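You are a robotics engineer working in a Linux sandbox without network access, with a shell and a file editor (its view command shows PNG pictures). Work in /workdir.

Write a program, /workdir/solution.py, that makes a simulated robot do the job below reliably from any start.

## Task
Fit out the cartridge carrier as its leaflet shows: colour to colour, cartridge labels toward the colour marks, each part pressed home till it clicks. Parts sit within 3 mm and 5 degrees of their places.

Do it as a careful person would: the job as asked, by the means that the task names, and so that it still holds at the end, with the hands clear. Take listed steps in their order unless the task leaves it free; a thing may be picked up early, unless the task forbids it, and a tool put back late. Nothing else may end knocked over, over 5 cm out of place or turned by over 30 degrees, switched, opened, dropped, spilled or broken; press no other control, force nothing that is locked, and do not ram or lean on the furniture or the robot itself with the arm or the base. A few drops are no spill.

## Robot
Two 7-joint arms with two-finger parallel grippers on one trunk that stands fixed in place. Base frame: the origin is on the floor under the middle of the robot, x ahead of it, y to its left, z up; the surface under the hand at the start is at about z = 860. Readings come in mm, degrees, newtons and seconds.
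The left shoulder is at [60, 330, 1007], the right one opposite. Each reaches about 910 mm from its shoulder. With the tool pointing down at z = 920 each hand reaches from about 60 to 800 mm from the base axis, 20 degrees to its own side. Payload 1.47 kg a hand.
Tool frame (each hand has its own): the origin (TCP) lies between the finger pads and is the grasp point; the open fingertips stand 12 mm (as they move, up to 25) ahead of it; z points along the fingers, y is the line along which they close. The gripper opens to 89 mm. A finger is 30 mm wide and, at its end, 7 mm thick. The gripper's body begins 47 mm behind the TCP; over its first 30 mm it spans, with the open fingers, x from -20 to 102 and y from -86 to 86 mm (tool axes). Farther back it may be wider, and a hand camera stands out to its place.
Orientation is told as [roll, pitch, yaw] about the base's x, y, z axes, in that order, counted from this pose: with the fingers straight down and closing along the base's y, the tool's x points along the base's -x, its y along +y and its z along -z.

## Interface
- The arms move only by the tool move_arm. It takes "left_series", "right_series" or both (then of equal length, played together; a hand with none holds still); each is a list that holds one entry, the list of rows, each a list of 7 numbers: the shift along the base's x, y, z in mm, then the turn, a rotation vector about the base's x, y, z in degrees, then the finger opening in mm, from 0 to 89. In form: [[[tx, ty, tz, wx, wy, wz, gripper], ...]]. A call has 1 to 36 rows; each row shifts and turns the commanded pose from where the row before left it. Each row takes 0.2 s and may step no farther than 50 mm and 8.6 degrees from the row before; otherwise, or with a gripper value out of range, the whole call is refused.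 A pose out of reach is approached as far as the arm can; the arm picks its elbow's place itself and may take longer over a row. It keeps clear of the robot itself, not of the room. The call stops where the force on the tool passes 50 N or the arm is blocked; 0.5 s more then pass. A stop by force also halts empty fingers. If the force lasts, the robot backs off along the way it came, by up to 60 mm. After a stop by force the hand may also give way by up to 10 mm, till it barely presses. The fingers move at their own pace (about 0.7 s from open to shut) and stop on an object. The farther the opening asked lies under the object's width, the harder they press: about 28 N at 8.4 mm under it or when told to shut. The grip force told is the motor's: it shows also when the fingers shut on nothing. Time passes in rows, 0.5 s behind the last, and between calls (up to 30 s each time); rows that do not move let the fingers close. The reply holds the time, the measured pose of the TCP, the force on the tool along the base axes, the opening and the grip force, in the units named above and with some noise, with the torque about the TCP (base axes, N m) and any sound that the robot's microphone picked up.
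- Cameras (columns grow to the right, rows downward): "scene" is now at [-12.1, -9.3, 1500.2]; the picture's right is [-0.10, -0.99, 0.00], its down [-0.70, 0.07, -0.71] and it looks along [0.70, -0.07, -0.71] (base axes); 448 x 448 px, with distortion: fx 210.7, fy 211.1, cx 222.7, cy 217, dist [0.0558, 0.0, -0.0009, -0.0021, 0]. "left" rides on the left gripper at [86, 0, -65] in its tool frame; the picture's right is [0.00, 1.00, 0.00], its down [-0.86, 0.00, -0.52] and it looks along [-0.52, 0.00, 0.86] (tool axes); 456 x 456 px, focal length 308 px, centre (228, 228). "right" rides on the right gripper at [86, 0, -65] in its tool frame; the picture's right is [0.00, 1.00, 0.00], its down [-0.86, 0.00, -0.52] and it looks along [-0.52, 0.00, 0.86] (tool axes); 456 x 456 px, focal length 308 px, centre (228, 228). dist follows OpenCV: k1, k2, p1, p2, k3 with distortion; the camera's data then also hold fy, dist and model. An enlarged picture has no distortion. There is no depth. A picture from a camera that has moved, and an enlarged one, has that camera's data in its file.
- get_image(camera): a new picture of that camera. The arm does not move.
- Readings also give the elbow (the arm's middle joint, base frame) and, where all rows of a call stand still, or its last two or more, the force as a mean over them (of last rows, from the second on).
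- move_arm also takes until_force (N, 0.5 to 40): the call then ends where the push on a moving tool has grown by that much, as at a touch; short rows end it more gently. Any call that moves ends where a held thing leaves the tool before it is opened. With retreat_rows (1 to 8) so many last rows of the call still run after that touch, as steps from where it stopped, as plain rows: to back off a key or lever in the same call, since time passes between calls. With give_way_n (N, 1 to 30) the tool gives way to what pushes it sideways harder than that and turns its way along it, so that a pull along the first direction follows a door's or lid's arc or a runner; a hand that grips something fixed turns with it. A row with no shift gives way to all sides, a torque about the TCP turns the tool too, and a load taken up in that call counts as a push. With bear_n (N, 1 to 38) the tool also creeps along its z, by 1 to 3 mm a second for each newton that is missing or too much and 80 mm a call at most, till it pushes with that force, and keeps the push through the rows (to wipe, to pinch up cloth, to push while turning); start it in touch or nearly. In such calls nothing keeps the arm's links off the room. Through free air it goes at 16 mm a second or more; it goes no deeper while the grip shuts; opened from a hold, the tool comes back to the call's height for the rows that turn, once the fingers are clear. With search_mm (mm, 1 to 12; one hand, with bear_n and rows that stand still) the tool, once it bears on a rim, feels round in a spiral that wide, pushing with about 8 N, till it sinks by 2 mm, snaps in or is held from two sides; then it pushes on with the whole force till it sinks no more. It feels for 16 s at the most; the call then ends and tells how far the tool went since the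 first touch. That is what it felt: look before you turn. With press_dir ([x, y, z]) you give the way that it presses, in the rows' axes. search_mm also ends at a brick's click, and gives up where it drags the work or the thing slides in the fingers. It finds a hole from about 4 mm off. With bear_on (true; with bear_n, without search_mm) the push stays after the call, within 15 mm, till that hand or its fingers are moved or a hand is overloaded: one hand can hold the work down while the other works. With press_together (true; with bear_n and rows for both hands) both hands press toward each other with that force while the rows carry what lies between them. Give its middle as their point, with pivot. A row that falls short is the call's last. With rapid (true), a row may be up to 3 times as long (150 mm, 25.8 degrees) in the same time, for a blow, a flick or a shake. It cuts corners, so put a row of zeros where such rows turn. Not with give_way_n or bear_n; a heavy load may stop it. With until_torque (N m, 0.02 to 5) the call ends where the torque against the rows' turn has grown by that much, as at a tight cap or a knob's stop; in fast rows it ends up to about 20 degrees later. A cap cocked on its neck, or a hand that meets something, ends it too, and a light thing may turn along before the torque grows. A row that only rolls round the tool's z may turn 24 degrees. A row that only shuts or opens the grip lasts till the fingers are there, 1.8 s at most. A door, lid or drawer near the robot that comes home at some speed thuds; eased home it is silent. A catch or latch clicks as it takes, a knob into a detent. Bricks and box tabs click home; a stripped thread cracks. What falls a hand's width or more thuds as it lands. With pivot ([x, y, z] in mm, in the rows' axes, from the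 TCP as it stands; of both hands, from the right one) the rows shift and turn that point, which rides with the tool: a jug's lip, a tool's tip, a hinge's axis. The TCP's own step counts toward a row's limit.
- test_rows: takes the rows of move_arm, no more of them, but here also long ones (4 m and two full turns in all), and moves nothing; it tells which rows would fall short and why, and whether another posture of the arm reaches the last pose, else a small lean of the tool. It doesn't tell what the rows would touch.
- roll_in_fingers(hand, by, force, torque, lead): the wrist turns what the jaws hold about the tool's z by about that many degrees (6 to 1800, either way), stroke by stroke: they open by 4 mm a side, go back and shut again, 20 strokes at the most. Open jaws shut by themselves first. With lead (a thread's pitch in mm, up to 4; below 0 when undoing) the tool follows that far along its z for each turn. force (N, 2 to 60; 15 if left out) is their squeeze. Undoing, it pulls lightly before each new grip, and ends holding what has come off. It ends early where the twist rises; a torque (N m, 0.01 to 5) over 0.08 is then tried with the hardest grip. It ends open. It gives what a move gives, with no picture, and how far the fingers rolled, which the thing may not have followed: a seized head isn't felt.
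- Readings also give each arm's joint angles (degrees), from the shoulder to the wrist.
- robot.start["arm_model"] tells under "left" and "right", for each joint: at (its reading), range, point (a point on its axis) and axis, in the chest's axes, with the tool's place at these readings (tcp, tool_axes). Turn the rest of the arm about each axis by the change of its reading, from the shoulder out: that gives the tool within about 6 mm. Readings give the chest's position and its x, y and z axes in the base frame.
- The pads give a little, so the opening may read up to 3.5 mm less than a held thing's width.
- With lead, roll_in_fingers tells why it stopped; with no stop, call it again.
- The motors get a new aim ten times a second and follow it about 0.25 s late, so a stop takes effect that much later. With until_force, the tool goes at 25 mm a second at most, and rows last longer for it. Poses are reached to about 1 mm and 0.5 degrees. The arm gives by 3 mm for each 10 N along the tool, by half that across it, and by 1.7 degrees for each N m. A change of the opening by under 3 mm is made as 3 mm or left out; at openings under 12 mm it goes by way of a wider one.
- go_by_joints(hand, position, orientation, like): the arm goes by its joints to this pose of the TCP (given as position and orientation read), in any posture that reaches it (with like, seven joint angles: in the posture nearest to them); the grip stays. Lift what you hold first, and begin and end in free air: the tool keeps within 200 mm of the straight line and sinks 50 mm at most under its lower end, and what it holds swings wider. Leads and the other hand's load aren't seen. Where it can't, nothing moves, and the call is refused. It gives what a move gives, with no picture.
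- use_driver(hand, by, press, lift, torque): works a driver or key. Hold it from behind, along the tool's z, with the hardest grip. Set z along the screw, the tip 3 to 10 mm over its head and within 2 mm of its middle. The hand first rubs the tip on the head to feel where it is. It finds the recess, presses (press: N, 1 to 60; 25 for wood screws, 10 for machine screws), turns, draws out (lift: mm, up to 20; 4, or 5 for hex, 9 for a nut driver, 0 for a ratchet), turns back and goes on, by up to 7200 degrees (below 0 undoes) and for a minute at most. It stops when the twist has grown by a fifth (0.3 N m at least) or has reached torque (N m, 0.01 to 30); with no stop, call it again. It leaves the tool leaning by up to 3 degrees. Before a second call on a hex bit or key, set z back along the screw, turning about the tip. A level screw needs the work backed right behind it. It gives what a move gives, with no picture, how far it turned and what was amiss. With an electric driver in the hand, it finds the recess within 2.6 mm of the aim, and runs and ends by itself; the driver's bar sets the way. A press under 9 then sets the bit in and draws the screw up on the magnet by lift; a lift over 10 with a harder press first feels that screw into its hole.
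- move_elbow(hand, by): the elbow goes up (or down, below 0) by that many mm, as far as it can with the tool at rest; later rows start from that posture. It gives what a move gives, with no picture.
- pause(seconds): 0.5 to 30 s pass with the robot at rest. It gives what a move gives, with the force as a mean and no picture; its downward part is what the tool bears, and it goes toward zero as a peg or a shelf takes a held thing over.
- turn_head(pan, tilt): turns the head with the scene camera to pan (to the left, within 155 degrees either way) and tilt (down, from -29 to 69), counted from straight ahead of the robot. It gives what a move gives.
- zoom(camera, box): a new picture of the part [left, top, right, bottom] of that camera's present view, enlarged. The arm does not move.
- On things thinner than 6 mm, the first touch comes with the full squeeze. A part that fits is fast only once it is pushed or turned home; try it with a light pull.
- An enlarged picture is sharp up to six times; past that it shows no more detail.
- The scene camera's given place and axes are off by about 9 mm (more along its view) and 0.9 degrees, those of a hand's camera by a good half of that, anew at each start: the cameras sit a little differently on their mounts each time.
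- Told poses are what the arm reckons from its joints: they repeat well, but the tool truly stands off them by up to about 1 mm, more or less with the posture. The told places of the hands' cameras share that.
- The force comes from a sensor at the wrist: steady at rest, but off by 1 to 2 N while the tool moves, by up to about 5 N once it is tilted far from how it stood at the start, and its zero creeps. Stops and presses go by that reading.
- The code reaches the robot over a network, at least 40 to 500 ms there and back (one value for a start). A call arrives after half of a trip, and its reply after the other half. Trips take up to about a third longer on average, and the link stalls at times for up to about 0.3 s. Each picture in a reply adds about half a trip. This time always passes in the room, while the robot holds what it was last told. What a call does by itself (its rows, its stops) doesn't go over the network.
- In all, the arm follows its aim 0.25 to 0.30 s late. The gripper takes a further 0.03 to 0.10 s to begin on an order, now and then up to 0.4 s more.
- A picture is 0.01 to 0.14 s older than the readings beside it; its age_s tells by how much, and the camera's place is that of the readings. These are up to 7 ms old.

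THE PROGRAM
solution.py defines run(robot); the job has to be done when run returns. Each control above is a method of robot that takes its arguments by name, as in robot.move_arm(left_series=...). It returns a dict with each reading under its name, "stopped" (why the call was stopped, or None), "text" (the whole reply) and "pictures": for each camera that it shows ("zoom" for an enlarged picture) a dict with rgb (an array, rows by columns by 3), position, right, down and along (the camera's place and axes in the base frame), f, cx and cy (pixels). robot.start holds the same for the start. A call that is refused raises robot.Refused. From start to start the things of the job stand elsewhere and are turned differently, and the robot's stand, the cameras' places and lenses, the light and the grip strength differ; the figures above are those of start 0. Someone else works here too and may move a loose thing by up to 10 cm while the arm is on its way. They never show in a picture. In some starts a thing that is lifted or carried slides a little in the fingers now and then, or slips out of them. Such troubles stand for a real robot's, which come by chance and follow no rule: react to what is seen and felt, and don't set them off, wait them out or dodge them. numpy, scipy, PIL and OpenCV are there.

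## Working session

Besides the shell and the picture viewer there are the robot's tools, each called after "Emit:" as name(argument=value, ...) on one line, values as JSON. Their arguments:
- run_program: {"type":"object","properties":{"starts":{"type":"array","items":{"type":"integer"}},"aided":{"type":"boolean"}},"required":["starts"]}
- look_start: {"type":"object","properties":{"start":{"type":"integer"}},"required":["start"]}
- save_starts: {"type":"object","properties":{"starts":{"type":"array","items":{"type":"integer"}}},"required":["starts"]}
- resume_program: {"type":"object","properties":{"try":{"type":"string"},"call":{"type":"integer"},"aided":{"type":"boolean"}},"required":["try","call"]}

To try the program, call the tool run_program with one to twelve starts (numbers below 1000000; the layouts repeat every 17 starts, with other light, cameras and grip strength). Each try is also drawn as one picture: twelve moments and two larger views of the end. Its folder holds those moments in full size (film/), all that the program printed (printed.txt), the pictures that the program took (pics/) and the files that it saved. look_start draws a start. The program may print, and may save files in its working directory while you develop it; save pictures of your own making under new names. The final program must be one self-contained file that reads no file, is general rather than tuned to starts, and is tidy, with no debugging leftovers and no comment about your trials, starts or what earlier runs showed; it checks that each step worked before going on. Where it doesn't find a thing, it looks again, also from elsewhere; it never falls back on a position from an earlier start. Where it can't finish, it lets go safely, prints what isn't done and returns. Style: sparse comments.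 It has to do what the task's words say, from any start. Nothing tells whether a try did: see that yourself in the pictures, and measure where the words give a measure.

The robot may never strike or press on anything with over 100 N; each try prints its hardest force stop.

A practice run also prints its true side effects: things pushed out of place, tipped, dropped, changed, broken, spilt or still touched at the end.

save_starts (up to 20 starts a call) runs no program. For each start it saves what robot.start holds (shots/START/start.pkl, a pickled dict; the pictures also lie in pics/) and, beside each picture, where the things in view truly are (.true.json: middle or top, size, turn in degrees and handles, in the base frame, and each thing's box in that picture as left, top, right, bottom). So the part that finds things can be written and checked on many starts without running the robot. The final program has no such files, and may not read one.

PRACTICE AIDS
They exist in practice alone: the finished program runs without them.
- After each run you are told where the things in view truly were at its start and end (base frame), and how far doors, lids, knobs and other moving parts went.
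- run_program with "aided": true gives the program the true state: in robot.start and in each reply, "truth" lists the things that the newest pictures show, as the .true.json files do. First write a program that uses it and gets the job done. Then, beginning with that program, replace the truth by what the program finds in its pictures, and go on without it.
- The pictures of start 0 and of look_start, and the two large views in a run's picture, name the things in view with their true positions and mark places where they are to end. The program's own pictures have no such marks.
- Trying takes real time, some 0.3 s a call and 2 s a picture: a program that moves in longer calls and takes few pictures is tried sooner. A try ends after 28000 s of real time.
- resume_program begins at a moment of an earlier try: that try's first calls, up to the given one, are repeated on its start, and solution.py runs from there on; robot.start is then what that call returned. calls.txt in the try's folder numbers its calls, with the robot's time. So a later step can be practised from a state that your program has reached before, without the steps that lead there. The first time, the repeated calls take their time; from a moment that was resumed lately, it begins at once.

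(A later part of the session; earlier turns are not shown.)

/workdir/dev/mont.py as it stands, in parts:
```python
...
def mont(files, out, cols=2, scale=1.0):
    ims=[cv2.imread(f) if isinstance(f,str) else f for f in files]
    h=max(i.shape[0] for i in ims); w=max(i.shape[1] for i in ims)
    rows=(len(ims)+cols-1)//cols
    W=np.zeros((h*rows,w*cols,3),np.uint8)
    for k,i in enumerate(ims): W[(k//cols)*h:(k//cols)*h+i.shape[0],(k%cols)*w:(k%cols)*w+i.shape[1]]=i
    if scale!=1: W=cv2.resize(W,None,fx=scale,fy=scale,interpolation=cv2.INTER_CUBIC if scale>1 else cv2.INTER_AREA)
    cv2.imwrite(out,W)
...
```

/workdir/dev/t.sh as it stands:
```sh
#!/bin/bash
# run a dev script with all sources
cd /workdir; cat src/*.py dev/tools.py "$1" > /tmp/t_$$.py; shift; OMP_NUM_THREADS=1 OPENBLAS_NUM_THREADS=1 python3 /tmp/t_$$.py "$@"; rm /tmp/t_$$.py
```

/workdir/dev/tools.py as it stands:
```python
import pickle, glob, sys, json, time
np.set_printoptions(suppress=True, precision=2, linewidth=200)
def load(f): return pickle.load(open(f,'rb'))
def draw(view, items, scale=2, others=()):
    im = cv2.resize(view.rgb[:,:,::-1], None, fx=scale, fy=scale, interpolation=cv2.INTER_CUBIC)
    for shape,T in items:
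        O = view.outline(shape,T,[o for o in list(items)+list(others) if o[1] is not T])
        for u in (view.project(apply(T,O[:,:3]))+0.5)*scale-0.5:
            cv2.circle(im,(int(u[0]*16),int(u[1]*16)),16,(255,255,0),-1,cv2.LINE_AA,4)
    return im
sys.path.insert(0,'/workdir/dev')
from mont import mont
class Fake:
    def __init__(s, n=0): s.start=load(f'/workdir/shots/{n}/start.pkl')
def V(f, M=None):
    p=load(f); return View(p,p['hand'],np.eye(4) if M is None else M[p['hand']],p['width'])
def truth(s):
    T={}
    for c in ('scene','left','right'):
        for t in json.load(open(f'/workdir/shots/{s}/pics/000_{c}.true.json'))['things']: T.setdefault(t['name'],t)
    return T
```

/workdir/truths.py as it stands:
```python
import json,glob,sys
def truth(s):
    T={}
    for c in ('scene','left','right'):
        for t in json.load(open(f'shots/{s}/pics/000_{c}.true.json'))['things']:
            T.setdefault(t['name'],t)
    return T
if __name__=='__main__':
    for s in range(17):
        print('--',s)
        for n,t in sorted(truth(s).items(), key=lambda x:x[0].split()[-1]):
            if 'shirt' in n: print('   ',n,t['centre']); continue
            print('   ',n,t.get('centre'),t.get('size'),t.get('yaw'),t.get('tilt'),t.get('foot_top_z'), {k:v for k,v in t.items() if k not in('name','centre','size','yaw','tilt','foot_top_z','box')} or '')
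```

```bash
cd /workdir && python3 truths.py; cat dev/mont.py; ls runs; ls runs/007_start0; python3 - <<'E'
import json
print(json.dumps(json.load(open('shots/0/pics/000_scene.true.json')))[:3000])
E
```

```text
-- 0
    clamp bar [518.0, -100.0, 872.0] [152.0, 14.0, 12.0] -90.0 0 [866.0, 878.0] 
    green job board [596.0, -100.0, 867.0] [620.0, 250.0, 15.0] -90.0 0 [860.0, 875.0] 
    carrier body [621.0, -115.0, 903.0] [190.0, 74.0, 74.0] -90.0 0 [866.0, 940.0] 
    black cartridge [803.0, 18.0, 873.0] [26.0, 50.0, 52.0] -177.0 90 [860.0, 886.0] 
    grey cartridge [532.0, 78.0, 875.0] [18.0, 50.0, 52.0] 75.0 90 [866.0, 884.0] 
    blue cartridge [694.0, -64.0, 892.0] [18.0, 50.0, 52.0] 21.0 0 [866.0, 918.0] 
    pink cartridge [599.0, 108.0, 875.0] [18.0, 50.0, 52.0] 10.0 90 [866.0, 884.0] 
    yellow cartridge [537.0, 169.0, 875.0] [18.0, 50.0, 52.0] 22.0 90 [866.0, 884.0] 
    black tube connector [640.0, -317.0, 872.0] [13.0, 13.0, 25.0] -173.0 94 [865.0, 880.0] 
    grey tube connector [689.0, -388.0, 872.0] [13.0, 13.0, 25.0] 172.0 94 [865.0, 880.0] 
    blue tube connector [580.0, -296.0, 872.0] [13.0, 13.0, 25.0] -21.0 94 [865.0, 880.0] 
    pink tube connector [455.0, -120.0, 866.0] [13.0, 13.0, 25.0] -129.0 94 [858.0, 874.0] 
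    yellow tube connector [610.0, -378.0, 872.0] [13.0, 13.0, 25.0] -180.0 94 [865.0, 880.0] 
    print head [509.0, -341.0, 874.0] [44.0, 28.0, 16.0] 102.0 0 [866.0, 882.0] 
    strip sensor [503.0, -237.0, 874.0] [20.0, 16.0, 24.0] -176.0 90 [866.0, 882.0] 
    teal t-shirt [608.0, 330.0, 882.0]
-- 1
    clamp bar [644.0, -11.0, 872.0] [152.0, 14.0, 12.0] 89.0 0 [866.0, 878.0] 
    green job board [546.0, -50.0, 867.0] [620.0, 250.0, 15.0] -90.0 0 [860.0, 875.0] 
    carrier body [571.0, -65.0, 903.0] [190.0, 74.0, 74.0] -90.0 0 [866.0, 940.0] 
    black cartridge [589.0, 142.0, 879.0] [26.0, 50.0, 52.0] -39.0 90 [866.0, 892.0] 
    grey cartridge [468.0, -2.0, 875.0] [18.0, 50.0, 52.0] 152.0 90 [866.0, 884.0] 
    blue cartridge [469.0, 171.0, 875.0] [18.0, 50.0, 52.0] 157.0 90 [866.0, 884.0] 
    pink cartridge [518.0, 168.0, 875.0] [18.0, 50.0, 52.0] -8.0 90 [866.0, 884.0] 
    yellow cartridge [503.0, -84.0, 875.0] [18.0, 50.0, 52.0] 169.0 90 [866.0, 884.0] 
    black tube connector [499.0, -211.0, 872.0] [13.0, 13.0, 25.0] -106.0 94 [864.0, 880.0] 
    grey tube connector [546.0, 91.0, 872.0] [13.0, 13.0, 25.0] 8.0 94 [864.0, 880.0] 
    blue tube connector [502.0, -174.0, 872.0] [13.0, 13.0, 25.0] -52.0 94 [864.0, 880.0] 
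    pink tube connector [665.0, -166.0, 874.0] [13.0, 13.0, 25.0] 179.0 89 [867.0, 880.0] 
    yellow tube connector [632.0, -147.0, 872.0] [13.0, 13.0, 25.0] 25.0 94 [862.0, 882.0] 
    print head [606.0, -273.0, 874.0] [44.0, 28.0, 16.0] 112.0 0 [866.0, 882.0] 
    strip sensor [568.0, -208.0, 874.0] [20.0, 16.0, 24.0] 164.0 90 [866.0, 882.0] 
    teal t-shirt [558.0, 380.0, 882.0]
-- 2
    clamp bar [468.0, -50.0, 872.0] [152.0, 14.0, 12.0] -90.0 0 [866.0, 878.0] 
    green job board [546.0, -50.0, 867.0] [620.0, 250.0, 15.0] -90.0 0 [860.0, 875.0] 
    carrier body [571.0, -65.0, 903.0] [190.0, 74.0, 74.0] -90.0 0 [866.0, 940.0] 
    black cartridge [638.0, 130.0, 879.0] [26.0, 50.0, 52.0] -67.0 90 [866.0, 892.0] 
    grey cartridge [457.0, 94.0, 875.0] [18.0, 50.0, 52.0] -154.0 90 [866.0, 884.0] 
    blue cartridge [510.0, 214.0, 875.0] [18.0, 50.0, 52.0] 80.0 90 [866.0, 884.0] 
    pink cartridge [601.0, 210.0, 892.0] [18.0, 50.0, 52.0] -95.0 0 [866.0, 918.0] 
    yellow cartridge [653.0, 33.0, 892.0] [18.0, 50.0, 52.0] 171.0 0 [866.0, 918.0] 
    black tube connector [615.0, -233.0, 872.0] [13.0, 13.0, 25.0] -19.0 94 [865.0, 880.0] 
    grey tube connector [586.0, -312.0, 872.0] [13.0, 13.0, 25.0] 15.0 94 [865.0, 880.0] 
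    blue tube connector [417.0, -332.0, 871.0] [13.0, 13.0, 25.0] -161.0 63 [858.0, 884.0] 
    pink tube connector [504.0, -151.0, 872.0] [13.0, 13.0, 25.0] -108.0 94 [865.0, 880.0] 
    yellow tube connector [473.0, -153.0, 872.0] [13.0, 13.0, 25.0] -79.0 94 [865.0, 880.0] 
    print head [482.0, -209.0, 874.0] [44.0, 28.0, 16.0] 153.0 0 [866.0, 882.0] 
    strip sensor [636.0, -97.0, 874.0] [20.0, 16.0, 24.0] 156.0 90 [866.0, 882.0] 
    teal t-shirt [558.0, 380.0, 882.0]
-- 3
    clamp bar [490.0, -152.0, 872.0] [152.0, 14.0, 12.0] 85.0 0 [866.0, 878.0] 
    green job board [596.0, -100.0, 867.0] [620.0, 250.0, 15.0] -90.0 0 [860.0, 875.0] 
    carrier body [621.0, -115.0, 903.0] [190.0, 74.0, 74.0] -90.0 0 [866.0, 940.0] 
    black cartridge [533.0, 73.0, 879.0] [26.0, 50.0, 52.0] 121.0 90 [866.0, 892.0] 
    grey cartridge [633.0, 183.0, 875.0] [18.0, 50.0, 52.0] -56.0 90 [866.0, 884.0] 
    blue cartridge [552.0, 172.0, 875.0] [18.0, 50.0, 52.0] -150.0 90 [866.0, 884.0] 
    pink cartridge [706.0, 77.0, 892.0] [18.0, 50.0, 52.0] 4.0 0 [866.0, 918.0] 
    yellow cartridge [651.0, 40.0, 892.0] [18.0, 50.0, 52.0] -90.0 0 [866.0, 918.0] 
    black tube connector [600.0, 11.0, 872.0] [13.0, 13.0, 25.0] 156.0 94 [865.0, 880.0] 
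    grey tube connector [658.0, -384.0, 872.0] [13.0, 13.0, 25.0] 122.0 94 [865.0, 880.0] 
    blue tube connector [551.0, -349.0, 872.0] [13.0, 13.0, 25.0] -133.0 94 [865.0, 880.0] 
    pink tube connector [738.0, -213.0, 866.0] [13.0, 13.0, 25.0] 6.0 94 [856.0, 876.0] 
    yellow tube connector [555.0, -311.0, 872.0] [13.0, 13.0, 25.0] 75.0 94 [865.0, 880.0] 
    print head [700.0, -281.0, 874.0] [44.0, 28.0, 16.0] -94.0 0 [866.0, 882.0] 
    strip sensor [685.0, -232.0, 874.0] [20.0, 16.0, 24.0] -102.0 90 [866.0, 882.0] 
    teal t-shirt [608.0, 330.0, 882.0]
-- 4
    clamp bar [468.0, -50.0, 872.0] [152.0, 14.0, 12.0] -90.0 0 [866.0, 878.0] 
    green job board [546.0, -50.0, 867.0] [620.0, 250.0, 15.0] -90.0 0 [860.0, 875.0] 
    carrier body [571.0, -65.0, 903.0] [190.0, 74.0, 74.0] -90.0 0 [866.0, 940.0] 
    black cartridge [525.0, 72.0, 879.0] [26.0, 50.0, 52.0] 94.0 90 [866.0, 892.0] 
    grey cartridge [469.0, 67.0, 875.0] [18.0, 50.0, 52.0] 23.0 90 [866.0, 884.0] 
    blue cartridge [468.0, 214.0, 875.0] [18.0, 50.0, 52.0] -108.0 90 [866.0, 884.0] 
    pink cartridge [690.0, 80.0, 872.0] [18.0, 50.0, 52.0] 0.0 83 [860.0, 884.0] 
    yellow cartridge [634.0, 168.0, 875.0] [18.0, 50.0, 52.0] -1.0 90 [866.0, 884.0] 
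    black tube connector [499.0, -341.0, 872.0] [13.0, 13.0, 25.0] -30.0 94 [865.0, 880.0] 
    grey tube connector [687.0, -277.0, 866.0] [13.0, 13.0, 25.0] -45.0 94 [858.0, 874.0] 
    blue tube connector [446.0, -177.0, 872.0] [13.0, 13.0, 25.0] -154.0 94 [865.0, 880.0] 
    pink tube connector [545.0, -210.0, 872.0] [13.0, 13.0, 25.0] -171.0 94 [865.0, 880.0] 
    yellow tube connector [614.0, -228.0, 872.0] [13.0, 13.0, 25.0] -44.0 94 [865.0, 880.0] 
    print head [452.0, -231.0, 874.0] [44.0, 28.0, 16.0] 169.0 0 [866.0, 882.0] 
    strip sensor [502.0, -135.0, 874.0] [20.0, 16.0, 24.0] 72.0 90 [866.0, 882.0] 
-- 5
    clamp bar [405.0, -257.0, 866.0] [152.0, 14.0, 12.0] 96.0 0 [860.0, 872.0] 
    green job board [546.0, -50.0, 867.0] [620.0, 250.0, 15.0] -90.0 0 [860.0, 875.0] 
    carrier body [571.0, -65.0, 903.0] [190.0, 74.0, 74.0] -90.0 0 [866.0, 940.0] 
    black cartridge [689.0, 112.0, 886.0] [26.0, 50.0, 52.0] 179.0 0 [860.0, 912.0] 
    grey cartridge [619.0, 112.0, 875.0] [18.0, 50.0, 52.0] -116.0 90 [866.0, 884.0] 
    blue cartridge [456.0, 150.0, 875.0] [18.0, 50.0, 52.0] -64.0 90 [866.0, 884.0] 
    pink cartridge [504.0, 21.0, 875.0] [18.0, 50.0, 52.0] -161.0 89 [866.0, 885.0] 
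    yellow cartridge [492.0, -162.0, 875.0] [18.0, 50.0, 52.0] 161.0 90 [866.0, 884.0] 
    black tube connector [450.0, -337.0, 872.0] [13.0, 13.0, 25.0] -79.0 94 [865.0, 880.0] 
    grey tube connector [559.0, -308.0, 872.0] [13.0, 13.0, 25.0] 147.0 94 [865.0, 880.0] 
    blue tube connector [458.0, -19.0, 872.0] [13.0, 13.0, 25.0] 80.0 94 [865.0, 880.0] 
    pink tube connector [456.0, -83.0, 872.0] [13.0, 13.0, 25.0] -27.0 94 [865.0, 880.0] 
    yellow tube connector [511.0, -238.0, 872.0] [13.0, 13.0, 25.0] 23.0 94 [865.0, 880.0] 
    print head [587.0, -258.0, 874.0] [44.0, 28.0, 16.0] 49.0 0 [866.0, 882.0] 
    strip sensor [687.0, -197.0, 868.0] [20.0, 16.0, 24.0] 173.0 90 [860.0, 876.0] 
    folded teal t-shirt [561.0, -494.0, 891.0]
-- 6
    clamp bar [468.0, -50.0, 872.0] [152.0, 14.0, 12.0] -90.0 0 [866.0, 878.0] 
    green job board [546.0, -50.0, 867.0] [620.0, 250.0, 15.0] -90.0 0 [860.0, 875.0] 
    carrier body [571.0, -65.0, 903.0] [190.0, 74.0, 74.0] -90.0 0 [866.0, 940.0] 
    black cartridge [517.0, 224.0, 879.0] [26.0, 50.0, 52.0] -51.0 90 [866.0, 892.0] 
    grey cartridge [531.0, 134.0, 875.0] [18.0, 50.0, 52.0] -32.0 90 [866.0, 884.0] 
    blue cartridge [480.0, 165.0, 875.0] [18.0, 50.0, 52.0] -143.0 90 [866.0, 884.0] 
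    pink cartridge [625.0, 225.0, 875.0] [18.0, 50.0, 52.0] -167.0 90 [866.0, 884.0] 
    yellow cartridge [531.0, 71.0, 875.0] [18.0, 50.0, 52.0] -56.0 90 [866.0, 884.0] 
    black tube connector [496.0, -179.0, 872.0] [13.0, 13.0, 25.0] -168.0 94 [865.0, 880.0] 
    grey tube connector [480.0, 79.0, 872.0] [13.0, 13.0, 25.0] 83.0 94 [865.0, 880.0] 
    blue tube connector [515.0, -136.0, 872.0] [13.0, 13.0, 25.0] -70.0 94 [865.0, 880.0] 
    pink tube connector [468.0, -211.0, 872.0] [13.0, 13.0, 25.0] 77.0 94 [865.0, 880.0] 
    yellow tube connector [647.0, -228.0, 872.0] [13.0, 13.0, 25.0] 31.0 94 [865.0, 880.0] 
    print head [594.0, -205.0, 874.0] [44.0, 28.0, 16.0] -37.0 0 [866.0, 882.0] 
    strip sensor [443.0, -335.0, 874.0] [20.0, 16.0, 24.0] 88.0 90 [866.0, 882.0] 
    teal t-shirt [558.0, 380.0, 882.0]
-- 7
    clamp bar [468.0, -100.0, 872.0] [152.0, 14.0, 12.0] -90.0 0 [866.0, 878.0] 
    green job board [546.0, -100.0, 867.0] [620.0, 250.0, 15.0] -90.0 0 [860.0, 875.0] 
    carrier body [571.0, -115.0, 903.0] [190.0, 74.0, 74.0] -90.0 0 [866.0, 940.0] 
    black cartridge [636.0, 95.0, 879.0] [26.0, 50.0, 52.0] 171.0 90 [866.0, 892.0] 
    grey cartridge [513.0, 140.0, 875.0] [18.0, 50.0, 52.0] -36.0 90 [866.0, 884.0] 
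    blue cartridge [696.0, 154.0, 872.0] [18.0, 50.0, 52.0] 16.0 83 [860.0, 884.0] 
    pink cartridge [461.0, 29.0, 875.0] [18.0, 50.0, 52.0] 160.0 90 [866.0, 884.0] 
    yellow cartridge [630.0, 6.0, 875.0] [18.0, 50.0, 52.0] 102.0 90 [866.0, 884.0] 
    black tube connector [459.0, -373.0, 872.0] [13.0, 13.0, 25.0] -153.0 94 [865.0, 880.0] 
    grey tube connector [690.0, -254.0, 866.0] [13.0, 13.0, 25.0] 81.0 94 [858.0, 874.0] 
    blue tube connector [626.0, -300.0, 872.0] [13.0, 13.0, 25.0] -13.0 94 [865.0, 880.0] 
    pink tube connector [500.0, -122.0, 872.0] [13.0, 13.0, 25.0] 72.0 94 [865.0, 880.0] 
    yellow tube connector [633.0, -153.0, 872.0] [13.0, 13.0, 25.0] 149.0 94 [865.0, 880.0] 
    print head [470.0, -223.0, 874.0] [44.0, 28.0, 16.0] 112.0 0 [866.0, 882.0] 
    strip sensor [536.0, -305.0, 874.0] [20.0, 16.0, 24.0] -167.0 90 [866.0, 882.0] 
    teal t-shirt [558.0, 330.0, 882.0]
-- 8
    clamp bar [445.0, -91.0, 872.0] [152.0, 14.0, 12.0] -83.0 0 [866.0, 878.0] 
    green job board [546.0, -50.0, 867.0] [620.0, 250.0, 15.0] -90.0 0 [860.0, 875.0] 
    carrier body [571.0, -65.0, 903.0] [190.0, 74.0, 74.0] -90.0 0 [866.0, 940.0] 
    black cartridge [449.0, 97.0, 879.0] [26.0, 50.0, 52.0] 14.0 90 [866.0, 892.0] 
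    grey cartridge [694.0, -74.0, 872.0] [18.0, 50.0, 52.0] 1.0 83 [860.0, 884.0] 
    blue cartridge [637.0, 150.0, 875.0] [18.0, 50.0, 52.0] 95.0 90 [866.0, 884.0] 
    pink cartridge [634.0, 14.0, 875.0] [18.0, 50.0, 52.0] -6.0 89 [866.0, 885.0] 
    yellow cartridge [534.0, 138.0, 875.0] [18.0, 50.0, 52.0] -71.0 90 [866.0, 884.0] 
    black tube connector [374.0, -37.0, 866.0] [13.0, 13.0, 25.0] 69.0 94 [858.0, 874.0] 
    grey tube connector [521.0, -344.0, 872.0] [13.0, 13.0, 25.0] 165.0 94 [865.0, 880.0] 
    blue tube connector [470.0, -202.0, 872.0] [13.0, 13.0, 25.0] 117.0 94 [865.0, 880.0] 
    pink tube connector [417.0, -193.0, 871.0] [13.0, 13.0, 25.0] -180.0 64 [859.0, 884.0] 
    yellow tube connector [569.0, -332.0, 872.0] [13.0, 13.0, 25.0] 28.0 94 [865.0, 880.0] 
    print head [475.0, -288.0, 874.0] [44.0, 28.0, 16.0] 56.0 0 [866.0, 882.0] 
    cartridge carrier leaflet [830.0, 175.0, 1082.0] [400.0, 115.0, 265.0] -90.0 0 [950.0, 1215.0] 
    strip sensor [690.0, -193.0, 868.0] [20.0, 16.0, 24.0] 125.0 90 [860.0, 876.0] 
-- 9
    clamp bar [450.0, -19.0, 872.0] [152.0, 14.0, 12.0] -103.0 0 [866.0, 878.0] 
    green job board [546.0, -50.0, 867.0] [620.0, 250.0, 15.0] -90.0 0 [860.0, 875.0] 
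    carrier body [571.0, -65.0, 903.0] [190.0, 74.0, 74.0] -90.0 0 [866.0, 940.0] 
    black cartridge [635.0, 4.0, 879.0] [26.0, 50.0, 52.0] -5.0 90 [866.0, 892.0] 
    grey cartridge [460.0, 179.0, 875.0] [18.0, 50.0, 52.0] 168.0 90 [866.0, 884.0] 
    blue cartridge [536.0, 189.0, 875.0] [18.0, 50.0, 52.0] 3.0 90 [866.0, 884.0] 
    pink cartridge [612.0, 170.0, 875.0] [18.0, 50.0, 52.0] 176.0 90 [866.0, 884.0] 
    yellow cartridge [614.0, 101.0, 875.0] [18.0, 50.0, 52.0] 77.0 90 [866.0, 884.0] 
    black tube connector [645.0, -121.0, 872.0] [13.0, 13.0, 25.0] -9.0 94 [865.0, 880.0] 
    grey tube connector [437.0, -203.0, 872.0] [13.0, 13.0, 25.0] 155.0 92 [866.0, 879.0] 
    blue tube connector [554.0, -220.0, 872.0] [13.0, 13.0, 25.0] 84.0 94 [865.0, 880.0] 
    pink tube connector [653.0, -202.0, 872.0] [13.0, 13.0, 25.0] -116.0 94 [865.0, 880.0] 
    yellow tube connector [404.0, -87.0, 866.0] [13.0, 13.0, 25.0] -25.0 94 [858.0, 874.0] 
    print head [549.0, -299.0, 874.0] [44.0, 28.0, 16.0] 2.0 0 [866.0, 882.0] 
    strip sensor [491.0, -148.0, 874.0] [20.0, 16.0, 24.0] -111.0 90 [866.0, 882.0] 
-- 10
    clamp bar [495.0, 45.0, 872.0] [152.0, 14.0, 12.0] -84.0 0 [866.0, 878.0] 
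    green job board [546.0, -50.0, 867.0] [620.0, 250.0, 15.0] -90.0 0 [860.0, 875.0] 
    carrier body [571.0, -65.0, 903.0] [190.0, 74.0, 74.0] -90.0 0 [866.0, 940.0] 
    black cartridge [575.0, 150.0, 879.0] [26.0, 50.0, 52.0] -107.0 90 [866.0, 892.0] 
    grey cartridge [474.0, -175.0, 875.0] [18.0, 50.0, 52.0] 50.0 90 [866.0, 884.0] 
    blue cartridge [474.0, 163.0, 875.0] [18.0, 50.0, 52.0] 178.0 90 [866.0, 884.0] 
    pink cartridge [640.0, 167.0, 875.0] [18.0, 50.0, 52.0] -166.0 90 [866.0, 884.0] 
    yellow cartridge [551.0, 61.0, 875.0] [18.0, 50.0, 52.0] 98.0 89 [866.0, 885.0] 
    black tube connector [457.0, -99.0, 872.0] [13.0, 13.0, 25.0] -62.0 94 [865.0, 880.0] 
    grey tube connector [498.0, -314.0, 872.0] [13.0, 13.0, 25.0] -176.0 94 [865.0, 880.0] 
    blue tube connector [512.0, -274.0, 872.0] [13.0, 13.0, 25.0] -166.0 94 [865.0, 880.0] 
    pink tube connector [681.0, -83.0, 866.0] [13.0, 13.0, 25.0] -161.0 94 [857.0, 875.0] 
    yellow tube connector [549.0, -259.0, 872.0] [13.0, 13.0, 25.0] -159.0 94 [865.0, 880.0] 
    print head [689.0, 92.0, 868.0] [44.0, 28.0, 16.0] 93.0 0 [860.0, 876.0] 
    strip sensor [508.0, -63.0, 874.0] [20.0, 16.0, 24.0] -163.0 90 [866.0, 882.0] 
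    teal t-shirt [558.0, 380.0, 882.0]
-- 11
    clamp bar [459.0, -41.0, 872.0] [152.0, 14.0, 12.0] -90.0 0 [866.0, 878.0] 
    green job board [546.0, -50.0, 867.0] [620.0, 250.0, 15.0] -90.0 0 [860.0, 875.0] 
    carrier body [571.0, -65.0, 903.0] [190.0, 74.0, 74.0] -90.0 0 [866.0, 940.0] 
    black cartridge [611.0, 151.0, 879.0] [26.0, 50.0, 52.0] -81.0 90 [866.0, 892.0] 
    grey cartridge [500.0, -61.0, 875.0] [18.0, 50.0, 52.0] -166.0 90 [866.0, 884.0] 
    blue cartridge [461.0, 208.0, 875.0] [18.0, 50.0, 52.0] 22.0 90 [866.0, 884.0] 
    pink cartridge [574.0, 213.0, 875.0] [18.0, 50.0, 52.0] 152.0 90 [866.0, 884.0] 
    yellow cartridge [516.0, 113.0, 875.0] [18.0, 50.0, 52.0] 66.0 90 [866.0, 884.0] 
    black tube connector [585.0, -193.0, 872.0] [13.0, 13.0, 25.0] -131.0 94 [865.0, 880.0] 
    grey tube connector [504.0, -104.0, 872.0] [13.0, 13.0, 25.0] 174.0 94 [865.0, 880.0] 
    blue tube connector [463.0, -291.0, 872.0] [13.0, 13.0, 25.0] 157.0 94 [865.0, 880.0] 
    pink tube connector [406.0, -308.0, 866.0] [13.0, 13.0, 25.0] -53.0 94 [858.0, 874.0] 
    yellow tube connector [408.0, -159.0, 866.0] [13.0, 13.0, 25.0] 167.0 94 [858.0, 874.0] 
    print head [639.0, -216.0, 874.0] [44.0, 28.0, 16.0] -11.0 0 [866.0, 882.0] 
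    strip sensor [443.0, -223.0, 874.0] [20.0, 16.0, 24.0] -144.0 90 [866.0, 882.0] 
    folded teal t-shirt [561.0, -494.0, 891.0]
-- 12
    clamp bar [514.0, -82.0, 872.0] [152.0, 14.0, 12.0] -91.0 0 [866.0, 878.0] 
    green job board [546.0, -50.0, 867.0] [620.0, 250.0, 15.0] -90.0 0 [860.0, 875.0] 
    carrier body [571.0, -65.0, 903.0] [190.0, 74.0, 74.0] -90.0 0 [866.0, 940.0] 
    black cartridge [562.0, 220.0, 879.0] [26.0, 50.0, 52.0] -102.0 90 [866.0, 892.0] 
    grey cartridge [544.0, 165.0, 875.0] [18.0, 50.0, 52.0] -139.0 90 [866.0, 884.0] 
    blue cartridge [491.0, 147.0, 875.0] [18.0, 50.0, 52.0] -54.0 90 [866.0, 884.0] 
    pink cartridge [573.0, 88.0, 875.0] [18.0, 50.0, 52.0] -99.0 90 [866.0, 884.0] 
    yellow cartridge [641.0, 80.0, 875.0] [18.0, 50.0, 52.0] -167.0 90 [866.0, 884.0] 
    black tube connector [684.0, -188.0, 866.0] [13.0, 13.0, 25.0] -156.0 94 [858.0, 874.0] 
    grey tube connector [633.0, -206.0, 872.0] [13.0, 13.0, 25.0] 97.0 94 [865.0, 880.0] 
    blue tube connector [440.0, -80.0, 872.0] [13.0, 13.0, 25.0] 35.0 94 [865.0, 880.0] 
    pink tube connector [521.0, -249.0, 872.0] [13.0, 13.0, 25.0] -18.0 94 [865.0, 880.0] 
    yellow tube connector [439.0, 52.0, 872.0] [13.0, 13.0, 25.0] -92.0 94 [865.0, 880.0] 
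    print head [585.0, -246.0, 874.0] [44.0, 28.0, 16.0] -73.0 0 [866.0, 882.0] 
    strip sensor [623.0, -336.0, 874.0] [20.0, 16.0, 24.0] 91.0 90 [866.0, 882.0] 
    folded teal t-shirt [561.0, -494.0, 891.0]
-- 13
    clamp bar [468.0, -50.0, 872.0] [152.0, 14.0, 12.0] -90.0 0 [866.0, 878.0] 
    green job board [546.0, -50.0, 867.0] [620.0, 250.0, 15.0] -90.0 0 [860.0, 875.0] 
    carrier body [571.0, -65.0, 903.0] [190.0, 74.0, 74.0] -90.0 0 [866.0, 940.0] 
    black cartridge [643.0, -17.0, 892.0] [26.0, 50.0, 52.0] -26.0 0 [866.0, 918.0] 
    grey cartridge [472.0, -170.0, 875.0] [18.0, 50.0, 52.0] -89.0 90 [866.0, 884.0] 
    blue cartridge [487.0, 91.0, 875.0] [18.0, 50.0, 52.0] 55.0 90 [866.0, 884.0] 
    pink cartridge [538.0, 237.0, 875.0] [18.0, 50.0, 52.0] -72.0 90 [866.0, 884.0] 
    yellow cartridge [579.0, 144.0, 875.0] [18.0, 50.0, 52.0] -17.0 90 [866.0, 884.0] 
    black tube connector [683.0, -320.0, 866.0] [13.0, 13.0, 25.0] 151.0 94 [858.0, 874.0] 
    grey tube connector [544.0, -232.0, 872.0] [13.0, 13.0, 25.0] -53.0 94 [865.0, 880.0] 
    blue tube connector [402.0, -215.0, 866.0] [13.0, 13.0, 25.0] -80.0 94 [858.0, 874.0] 
    pink tube connector [501.0, -124.0, 872.0] [13.0, 13.0, 25.0] -164.0 94 [865.0, 880.0] 
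    yellow tube connector [402.0, -108.0, 866.0] [13.0, 13.0, 25.0] 179.0 94 [858.0, 874.0] 
    print head [474.0, -287.0, 874.0] [44.0, 28.0, 16.0] -23.0 0 [866.0, 882.0] 
    cartridge carrier leaflet [829.0, 169.0, 1082.0] [400.0, 115.0, 265.0] -90.0 0 [950.0, 1215.0] 
    strip sensor [646.0, -122.0, 874.0] [20.0, 16.0, 24.0] 140.0 90 [866.0, 882.0] 
-- 14
    clamp bar [640.0, 103.0, 872.0] [152.0, 14.0, 12.0] 3.0 0 [866.0, 878.0] 
    green job board [596.0, -100.0, 867.0] [620.0, 250.0, 15.0] -90.0 0 [860.0, 875.0] 
    carrier body [621.0, -115.0, 903.0] [190.0, 74.0, 74.0] -90.0 0 [866.0, 940.0] 
    black cartridge [553.0, -150.0, 879.0] [26.0, 50.0, 52.0] 1.0 90 [866.0, 892.0] 
    grey cartridge [505.0, 63.0, 875.0] [18.0, 50.0, 52.0] -3.0 90 [866.0, 884.0] 
    blue cartridge [509.0, 135.0, 875.0] [18.0, 50.0, 52.0] 46.0 90 [866.0, 884.0] 
    pink cartridge [578.0, 15.0, 875.0] [18.0, 50.0, 52.0] -45.0 90 [866.0, 884.0] 
    yellow cartridge [531.0, -70.0, 875.0] [18.0, 50.0, 52.0] -101.0 90 [866.0, 884.0] 
    black tube connector [707.0, -79.0, 873.0] [13.0, 13.0, 25.0] 154.0 89 [866.0, 880.0] 
    grey tube connector [458.0, -243.0, 866.0] [13.0, 13.0, 25.0] -150.0 94 [858.0, 874.0] 
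    blue tube connector [641.0, -319.0, 872.0] [13.0, 13.0, 25.0] -8.0 94 [865.0, 880.0] 
    pink tube connector [457.0, -180.0, 866.0] [13.0, 13.0, 25.0] 171.0 94 [858.0, 874.0] 
    yellow tube connector [705.0, -359.0, 872.0] [13.0, 13.0, 25.0] -50.0 94 [865.0, 880.0] 
    print head [692.0, -269.0, 874.0] [44.0, 28.0, 16.0] -56.0 0 [866.0, 882.0] 
    strip sensor [500.0, -286.0, 874.0] [20.0, 16.0, 24.0] -169.0 90 [866.0, 882.0] 
    teal t-shirt [608.0, 330.0, 882.0]
-- 15
    clamp bar [471.0, -116.0, 872.0] [152.0, 14.0, 12.0] -65.0 0 [866.0, 878.0] 
    green job board [546.0, -50.0, 867.0] [620.0, 250.0, 15.0] -90.0 0 [860.0, 875.0] 
    carrier body [571.0, -65.0, 903.0] [190.0, 74.0, 74.0] -90.0 0 [866.0, 940.0] 
    black cartridge [575.0, 140.0, 879.0] [26.0, 50.0, 52.0] -50.0 90 [866.0, 892.0] 
    grey cartridge [460.0, 97.0, 875.0] [18.0, 50.0, 52.0] -100.0 90 [866.0, 884.0] 
    blue cartridge [505.0, 166.0, 875.0] [18.0, 50.0, 52.0] -105.0 90 [866.0, 884.0] 
    pink cartridge [601.0, 210.0, 892.0] [18.0, 50.0, 52.0] -95.0 0 [866.0, 918.0] 
    yellow cartridge [601.0, 90.0, 892.0] [18.0, 50.0, 52.0] -90.0 0 [866.0, 918.0] 
    black tube connector [453.0, -316.0, 872.0] [13.0, 13.0, 25.0] -54.0 94 [865.0, 880.0] 
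    grey tube connector [412.0, 35.0, 866.0] [13.0, 13.0, 25.0] 179.0 94 [856.0, 876.0] 
    blue tube connector [572.0, -336.0, 872.0] [13.0, 13.0, 25.0] -164.0 94 [865.0, 880.0] 
    pink tube connector [636.0, -50.0, 872.0] [13.0, 13.0, 25.0] -72.0 94 [865.0, 880.0] 
    yellow tube connector [501.0, 9.0, 872.0] [13.0, 13.0, 25.0] 136.0 94 [865.0, 880.0] 
    print head [493.0, -323.0, 874.0] [44.0, 28.0, 16.0] -105.0 0 [866.0, 882.0] 
    strip sensor [690.0, -100.0, 868.0] [20.0, 16.0, 24.0] -136.0 90 [860.0, 876.0] 
-- 16
    clamp bar [643.0, -19.0, 872.0] [152.0, 14.0, 12.0] -99.0 0 [866.0, 878.0] 
    green job board [546.0, -50.0, 867.0] [620.0, 250.0, 15.0] -90.0 0 [860.0, 875.0] 
    carrier body [571.0, -65.0, 903.0] [190.0, 74.0, 74.0] -90.0 0 [866.0, 940.0] 
    black cartridge [490.0, -78.0, 879.0] [26.0, 50.0, 52.0] -156.0 90 [866.0, 892.0] 
    grey cartridge [526.0, 79.0, 875.0] [18.0, 50.0, 52.0] 68.0 90 [866.0, 884.0] 
    blue cartridge [613.0, 151.0, 875.0] [18.0, 50.0, 52.0] -73.0 90 [866.0, 884.0] 
    pink cartridge [575.0, 215.0, 875.0] [18.0, 50.0, 52.0] -170.0 90 [866.0, 884.0] 
    yellow cartridge [471.0, 139.0, 875.0] [18.0, 50.0, 52.0] 107.0 90 [866.0, 884.0] 
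    black tube connector [440.0, -191.0, 872.0] [13.0, 13.0, 25.0] -10.0 94 [862.0, 882.0] 
    grey tube connector [632.0, -342.0, 872.0] [13.0, 13.0, 25.0] 84.0 94 [862.0, 882.0] 
    blue tube connector [493.0, -340.0, 872.0] [13.0, 13.0, 25.0] 49.0 94 [864.0, 880.0] 
    pink tube connector [508.0, -228.0, 872.0] [13.0, 13.0, 25.0] -79.0 94 [864.0, 880.0] 
    yellow tube connector [478.0, 84.0, 872.0] [13.0, 13.0, 25.0] 54.0 94 [864.0, 880.0] 
    print head [644.0, -281.0, 874.0] [44.0, 28.0, 16.0] 83.0 0 [866.0, 882.0] 
    strip sensor [485.0, -290.0, 874.0] [20.0, 16.0, 24.0] 47.0 90 [866.0, 882.0] 
    teal t-shirt [558.0, 380.0, 882.0]
import sys, cv2, numpy as np
def mont(files, out, cols=2, scale=1.0):
    ims=[cv2.imread(f) if isinstance(f,str) else f for f in files]
    h=max(i.shape[0] for i in ims); w=max(i.shape[1] for i in ims)
    rows=(len(ims)+cols-1)//cols
    W=np.zeros((h*rows,w*cols,3),np.uint8)
    for k,i in enumerate(ims): W[(k//cols)*h:(k//cols)*h+i.shape[0],(k%cols)*w:(k%cols)*w+i.shape[1]]=i
    if scale!=1: W=cv2.resize(W,None,fx=scale,fy=scale,interpolation=cv2.INTER_CUBIC if scale>1 else cv2.INTER_AREA)
    cv2.imwrite(out,W)
if __name__=='__main__':
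    mont(sys.argv[3:], '/workdir/m.png', int(sys.argv[1]), float(sys.argv[2]))
002_start1
003_start0
004_start0
005_start0
006_start0
006_start1
006_start2
007_start0
007_start13
007_start2
007_start4
007_start5
007_start8
008_start13
008_start4
calls.txt
clamp_bar0.pkl
clamp_bar1.pkl
film
film.png
grey_cartridge0.pkl
grey_cartridge1.pkl
grey_tube_connector0.pkl
grey_tube_connector1.pkl
l0.pkl
l1.pkl
l2.pkl
l3.pkl
lc0.pkl
lc1.pkl
lc2.pkl
pics
pink_cartridge0.pkl
pink_cartridge1.pkl
pink_tube_connector0.pkl
pink_tube_connector1.pkl
print_head0.pkl
print_head1.pkl
printed.txt
r0.pkl
r1.pkl
r2.pkl
r3.pkl
rc0.pkl
rc1.pkl
rc2.pkl
solution.py
strip_sensor0.pkl
strip_sensor1.pkl
{"time_s": 0.0, "things": [{"name": "print head", "centre": [509.0, -341.0, 874.0], "size": [44.0, 28.0, 16.0], "yaw": 102.0, "tilt": 0, "foot_top_z": [866.0, 882.0], "box": [287, 227, 301, 238]}, {"name": "strip sensor", "centre": [503.0, -237.0, 874.0], "size": [20.0, 16.0, 24.0], "yaw": -176.0, "tilt": 90, "foot_top_z": [866.0, 882.0], "box": [264, 232, 271, 239]}, {"name": "black cartridge", "centre": [803.0, 18.0, 873.0], "size": [26.0, 50.0, 52.0], "yaw": -177.0, "tilt": 90, "foot_top_z": [860.0, 886.0], "box": [194, 187, 205, 197]}, {"name": "grey cartridge", "centre": [532.0, 78.0, 875.0], "size": [18.0, 50.0, 52.0], "yaw": 75.0, "tilt": 90, "foot_top_z": [866.0, 884.0], "box": [175, 228, 192, 243]}, {"name": "blue cartridge", "centre": [694.0, -64.0, 892.0], "size": [18.0, 50.0, 52.0], "yaw": 21.0, "tilt": 0, "foot_top_z": [866.0, 918.0], "box": [212, 197, 224, 209]}, {"name": "pink cartridge", "centre": [599.0, 108.0, 875.0], "size": [18.0, 50.0, 52.0], "yaw": 10.0, "tilt": 90, "foot_top_z": [866.0, 884.0], "box": [171, 218, 185, 229]}, {"name": "yellow cartridge", "centre": [537.0, 169.0, 875.0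], "size": [18.0, 50.0, 52.0], "yaw": 22.0, "tilt": 90, "foot_top_z": [866.0, 884.0], "box": [153, 229, 167, 242]}, {"name": "black tube connector", "centre": [640.0, -317.0, 872.0], "size": [13.0, 13.0, 25.0], "yaw": -173.0, "tilt": 94, "foot_top_z": [865.0, 880.0]}, {"name": "grey tube connector", "centre": [689.0, -388.0, 872.0], "size": [13.0, 13.0, 25.0], "yaw": 172.0, "tilt": 94, "foot_top_z": [865.0, 880.0]}, {"name": "blue tube connector", "centre": [580.0, -296.0, 872.0], "size": [13.0, 13.0, 25.0], "yaw": -21.0, "tilt": 94, "foot_top_z": [865.0, 880.0]}, {"name": "pink tube connector", "centre": [455.0, -120.0, 866.0], "size": [13.0, 13.0, 25.0], "yaw": -129.0, "tilt": 94, "foot_top_z": [858.0, 874.0], "box": [237, 245, 242, 252]}, {"name": "yellow tube connector", "centre": [610.0, -378.0, 872.0], "size": [13.0, 13.0, 25.0], "yaw": -180.0, "tilt": 94, "foot_top_z": [865.0, 880.0]}, {"name": "clamp bar", "centre": [518.0, -100.0, 872.0], "size": [152.0, 14.0, 12.0], "yaw": -90.0, "tilt": 0, "foot_top_z": [866.0, 878.0], "box": [212, 232, 251, 239]}, {"name": "green job board", "centre": [596.0, -100.0, 867.0], "size": [620.0, 250.0, 15.0], "yaw": -90.0, "tilt": 0, "foot_top_z": [860.0, 875.0], "box": [146, 197, 315, 254]}, {"name": "carrier body", "centre": [621.0, -115.0, 903.0], "size": [190.0, 74.0, 74.0], "yaw": -90.0, "tilt": 0, "foot_top_z": [866.0, 940.0], "box": [209, 206, 256, 225]}, {"name": "teal t-shirt", "centre": [608.0, 330.0, 882.0], "corners": [[497.0, 312.0, 875.0], [611.0, 235.0, 877.0], [714.0, 362.0, 870.0], [552.0, 447.0, 865.0]], "top_z": 925.0, "own_corners": [[557.0, 307.0, 863.0], [612.0, 336.0, 862.0], [640.0, 268.0, 861.0], [564.0, 445.0, 861.0]], "lies_open": 0.22, "neck": [653.0, 365.0, 862.0], "box": [83, 207, 143, 250]}]}
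```

View /workdir/start0/pics/000_scene.png

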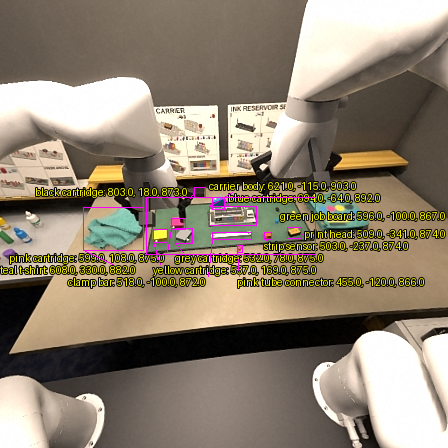

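```bash
cd /workdir && cat > /tmp/a.py <<'E'
ims=[]
for s in (4,13):
    for n in ('grey_cartridge0','grey_cartridge1','pink_cartridge0','strip_sensor0','strip_sensor1','print_head0','pink_tube_connector0','pink_tube_connector1'):
        try: ims.append(cv2.resize(load(f'runs/007_start{s}/{n}.pkl')['rgb'][:,:,::-1],(456,456)))
        except Exception as e: print(e)
mont(ims,'m.png',4)
E
dev/t.sh /tmp/a.py
```

```text
(no output)
```

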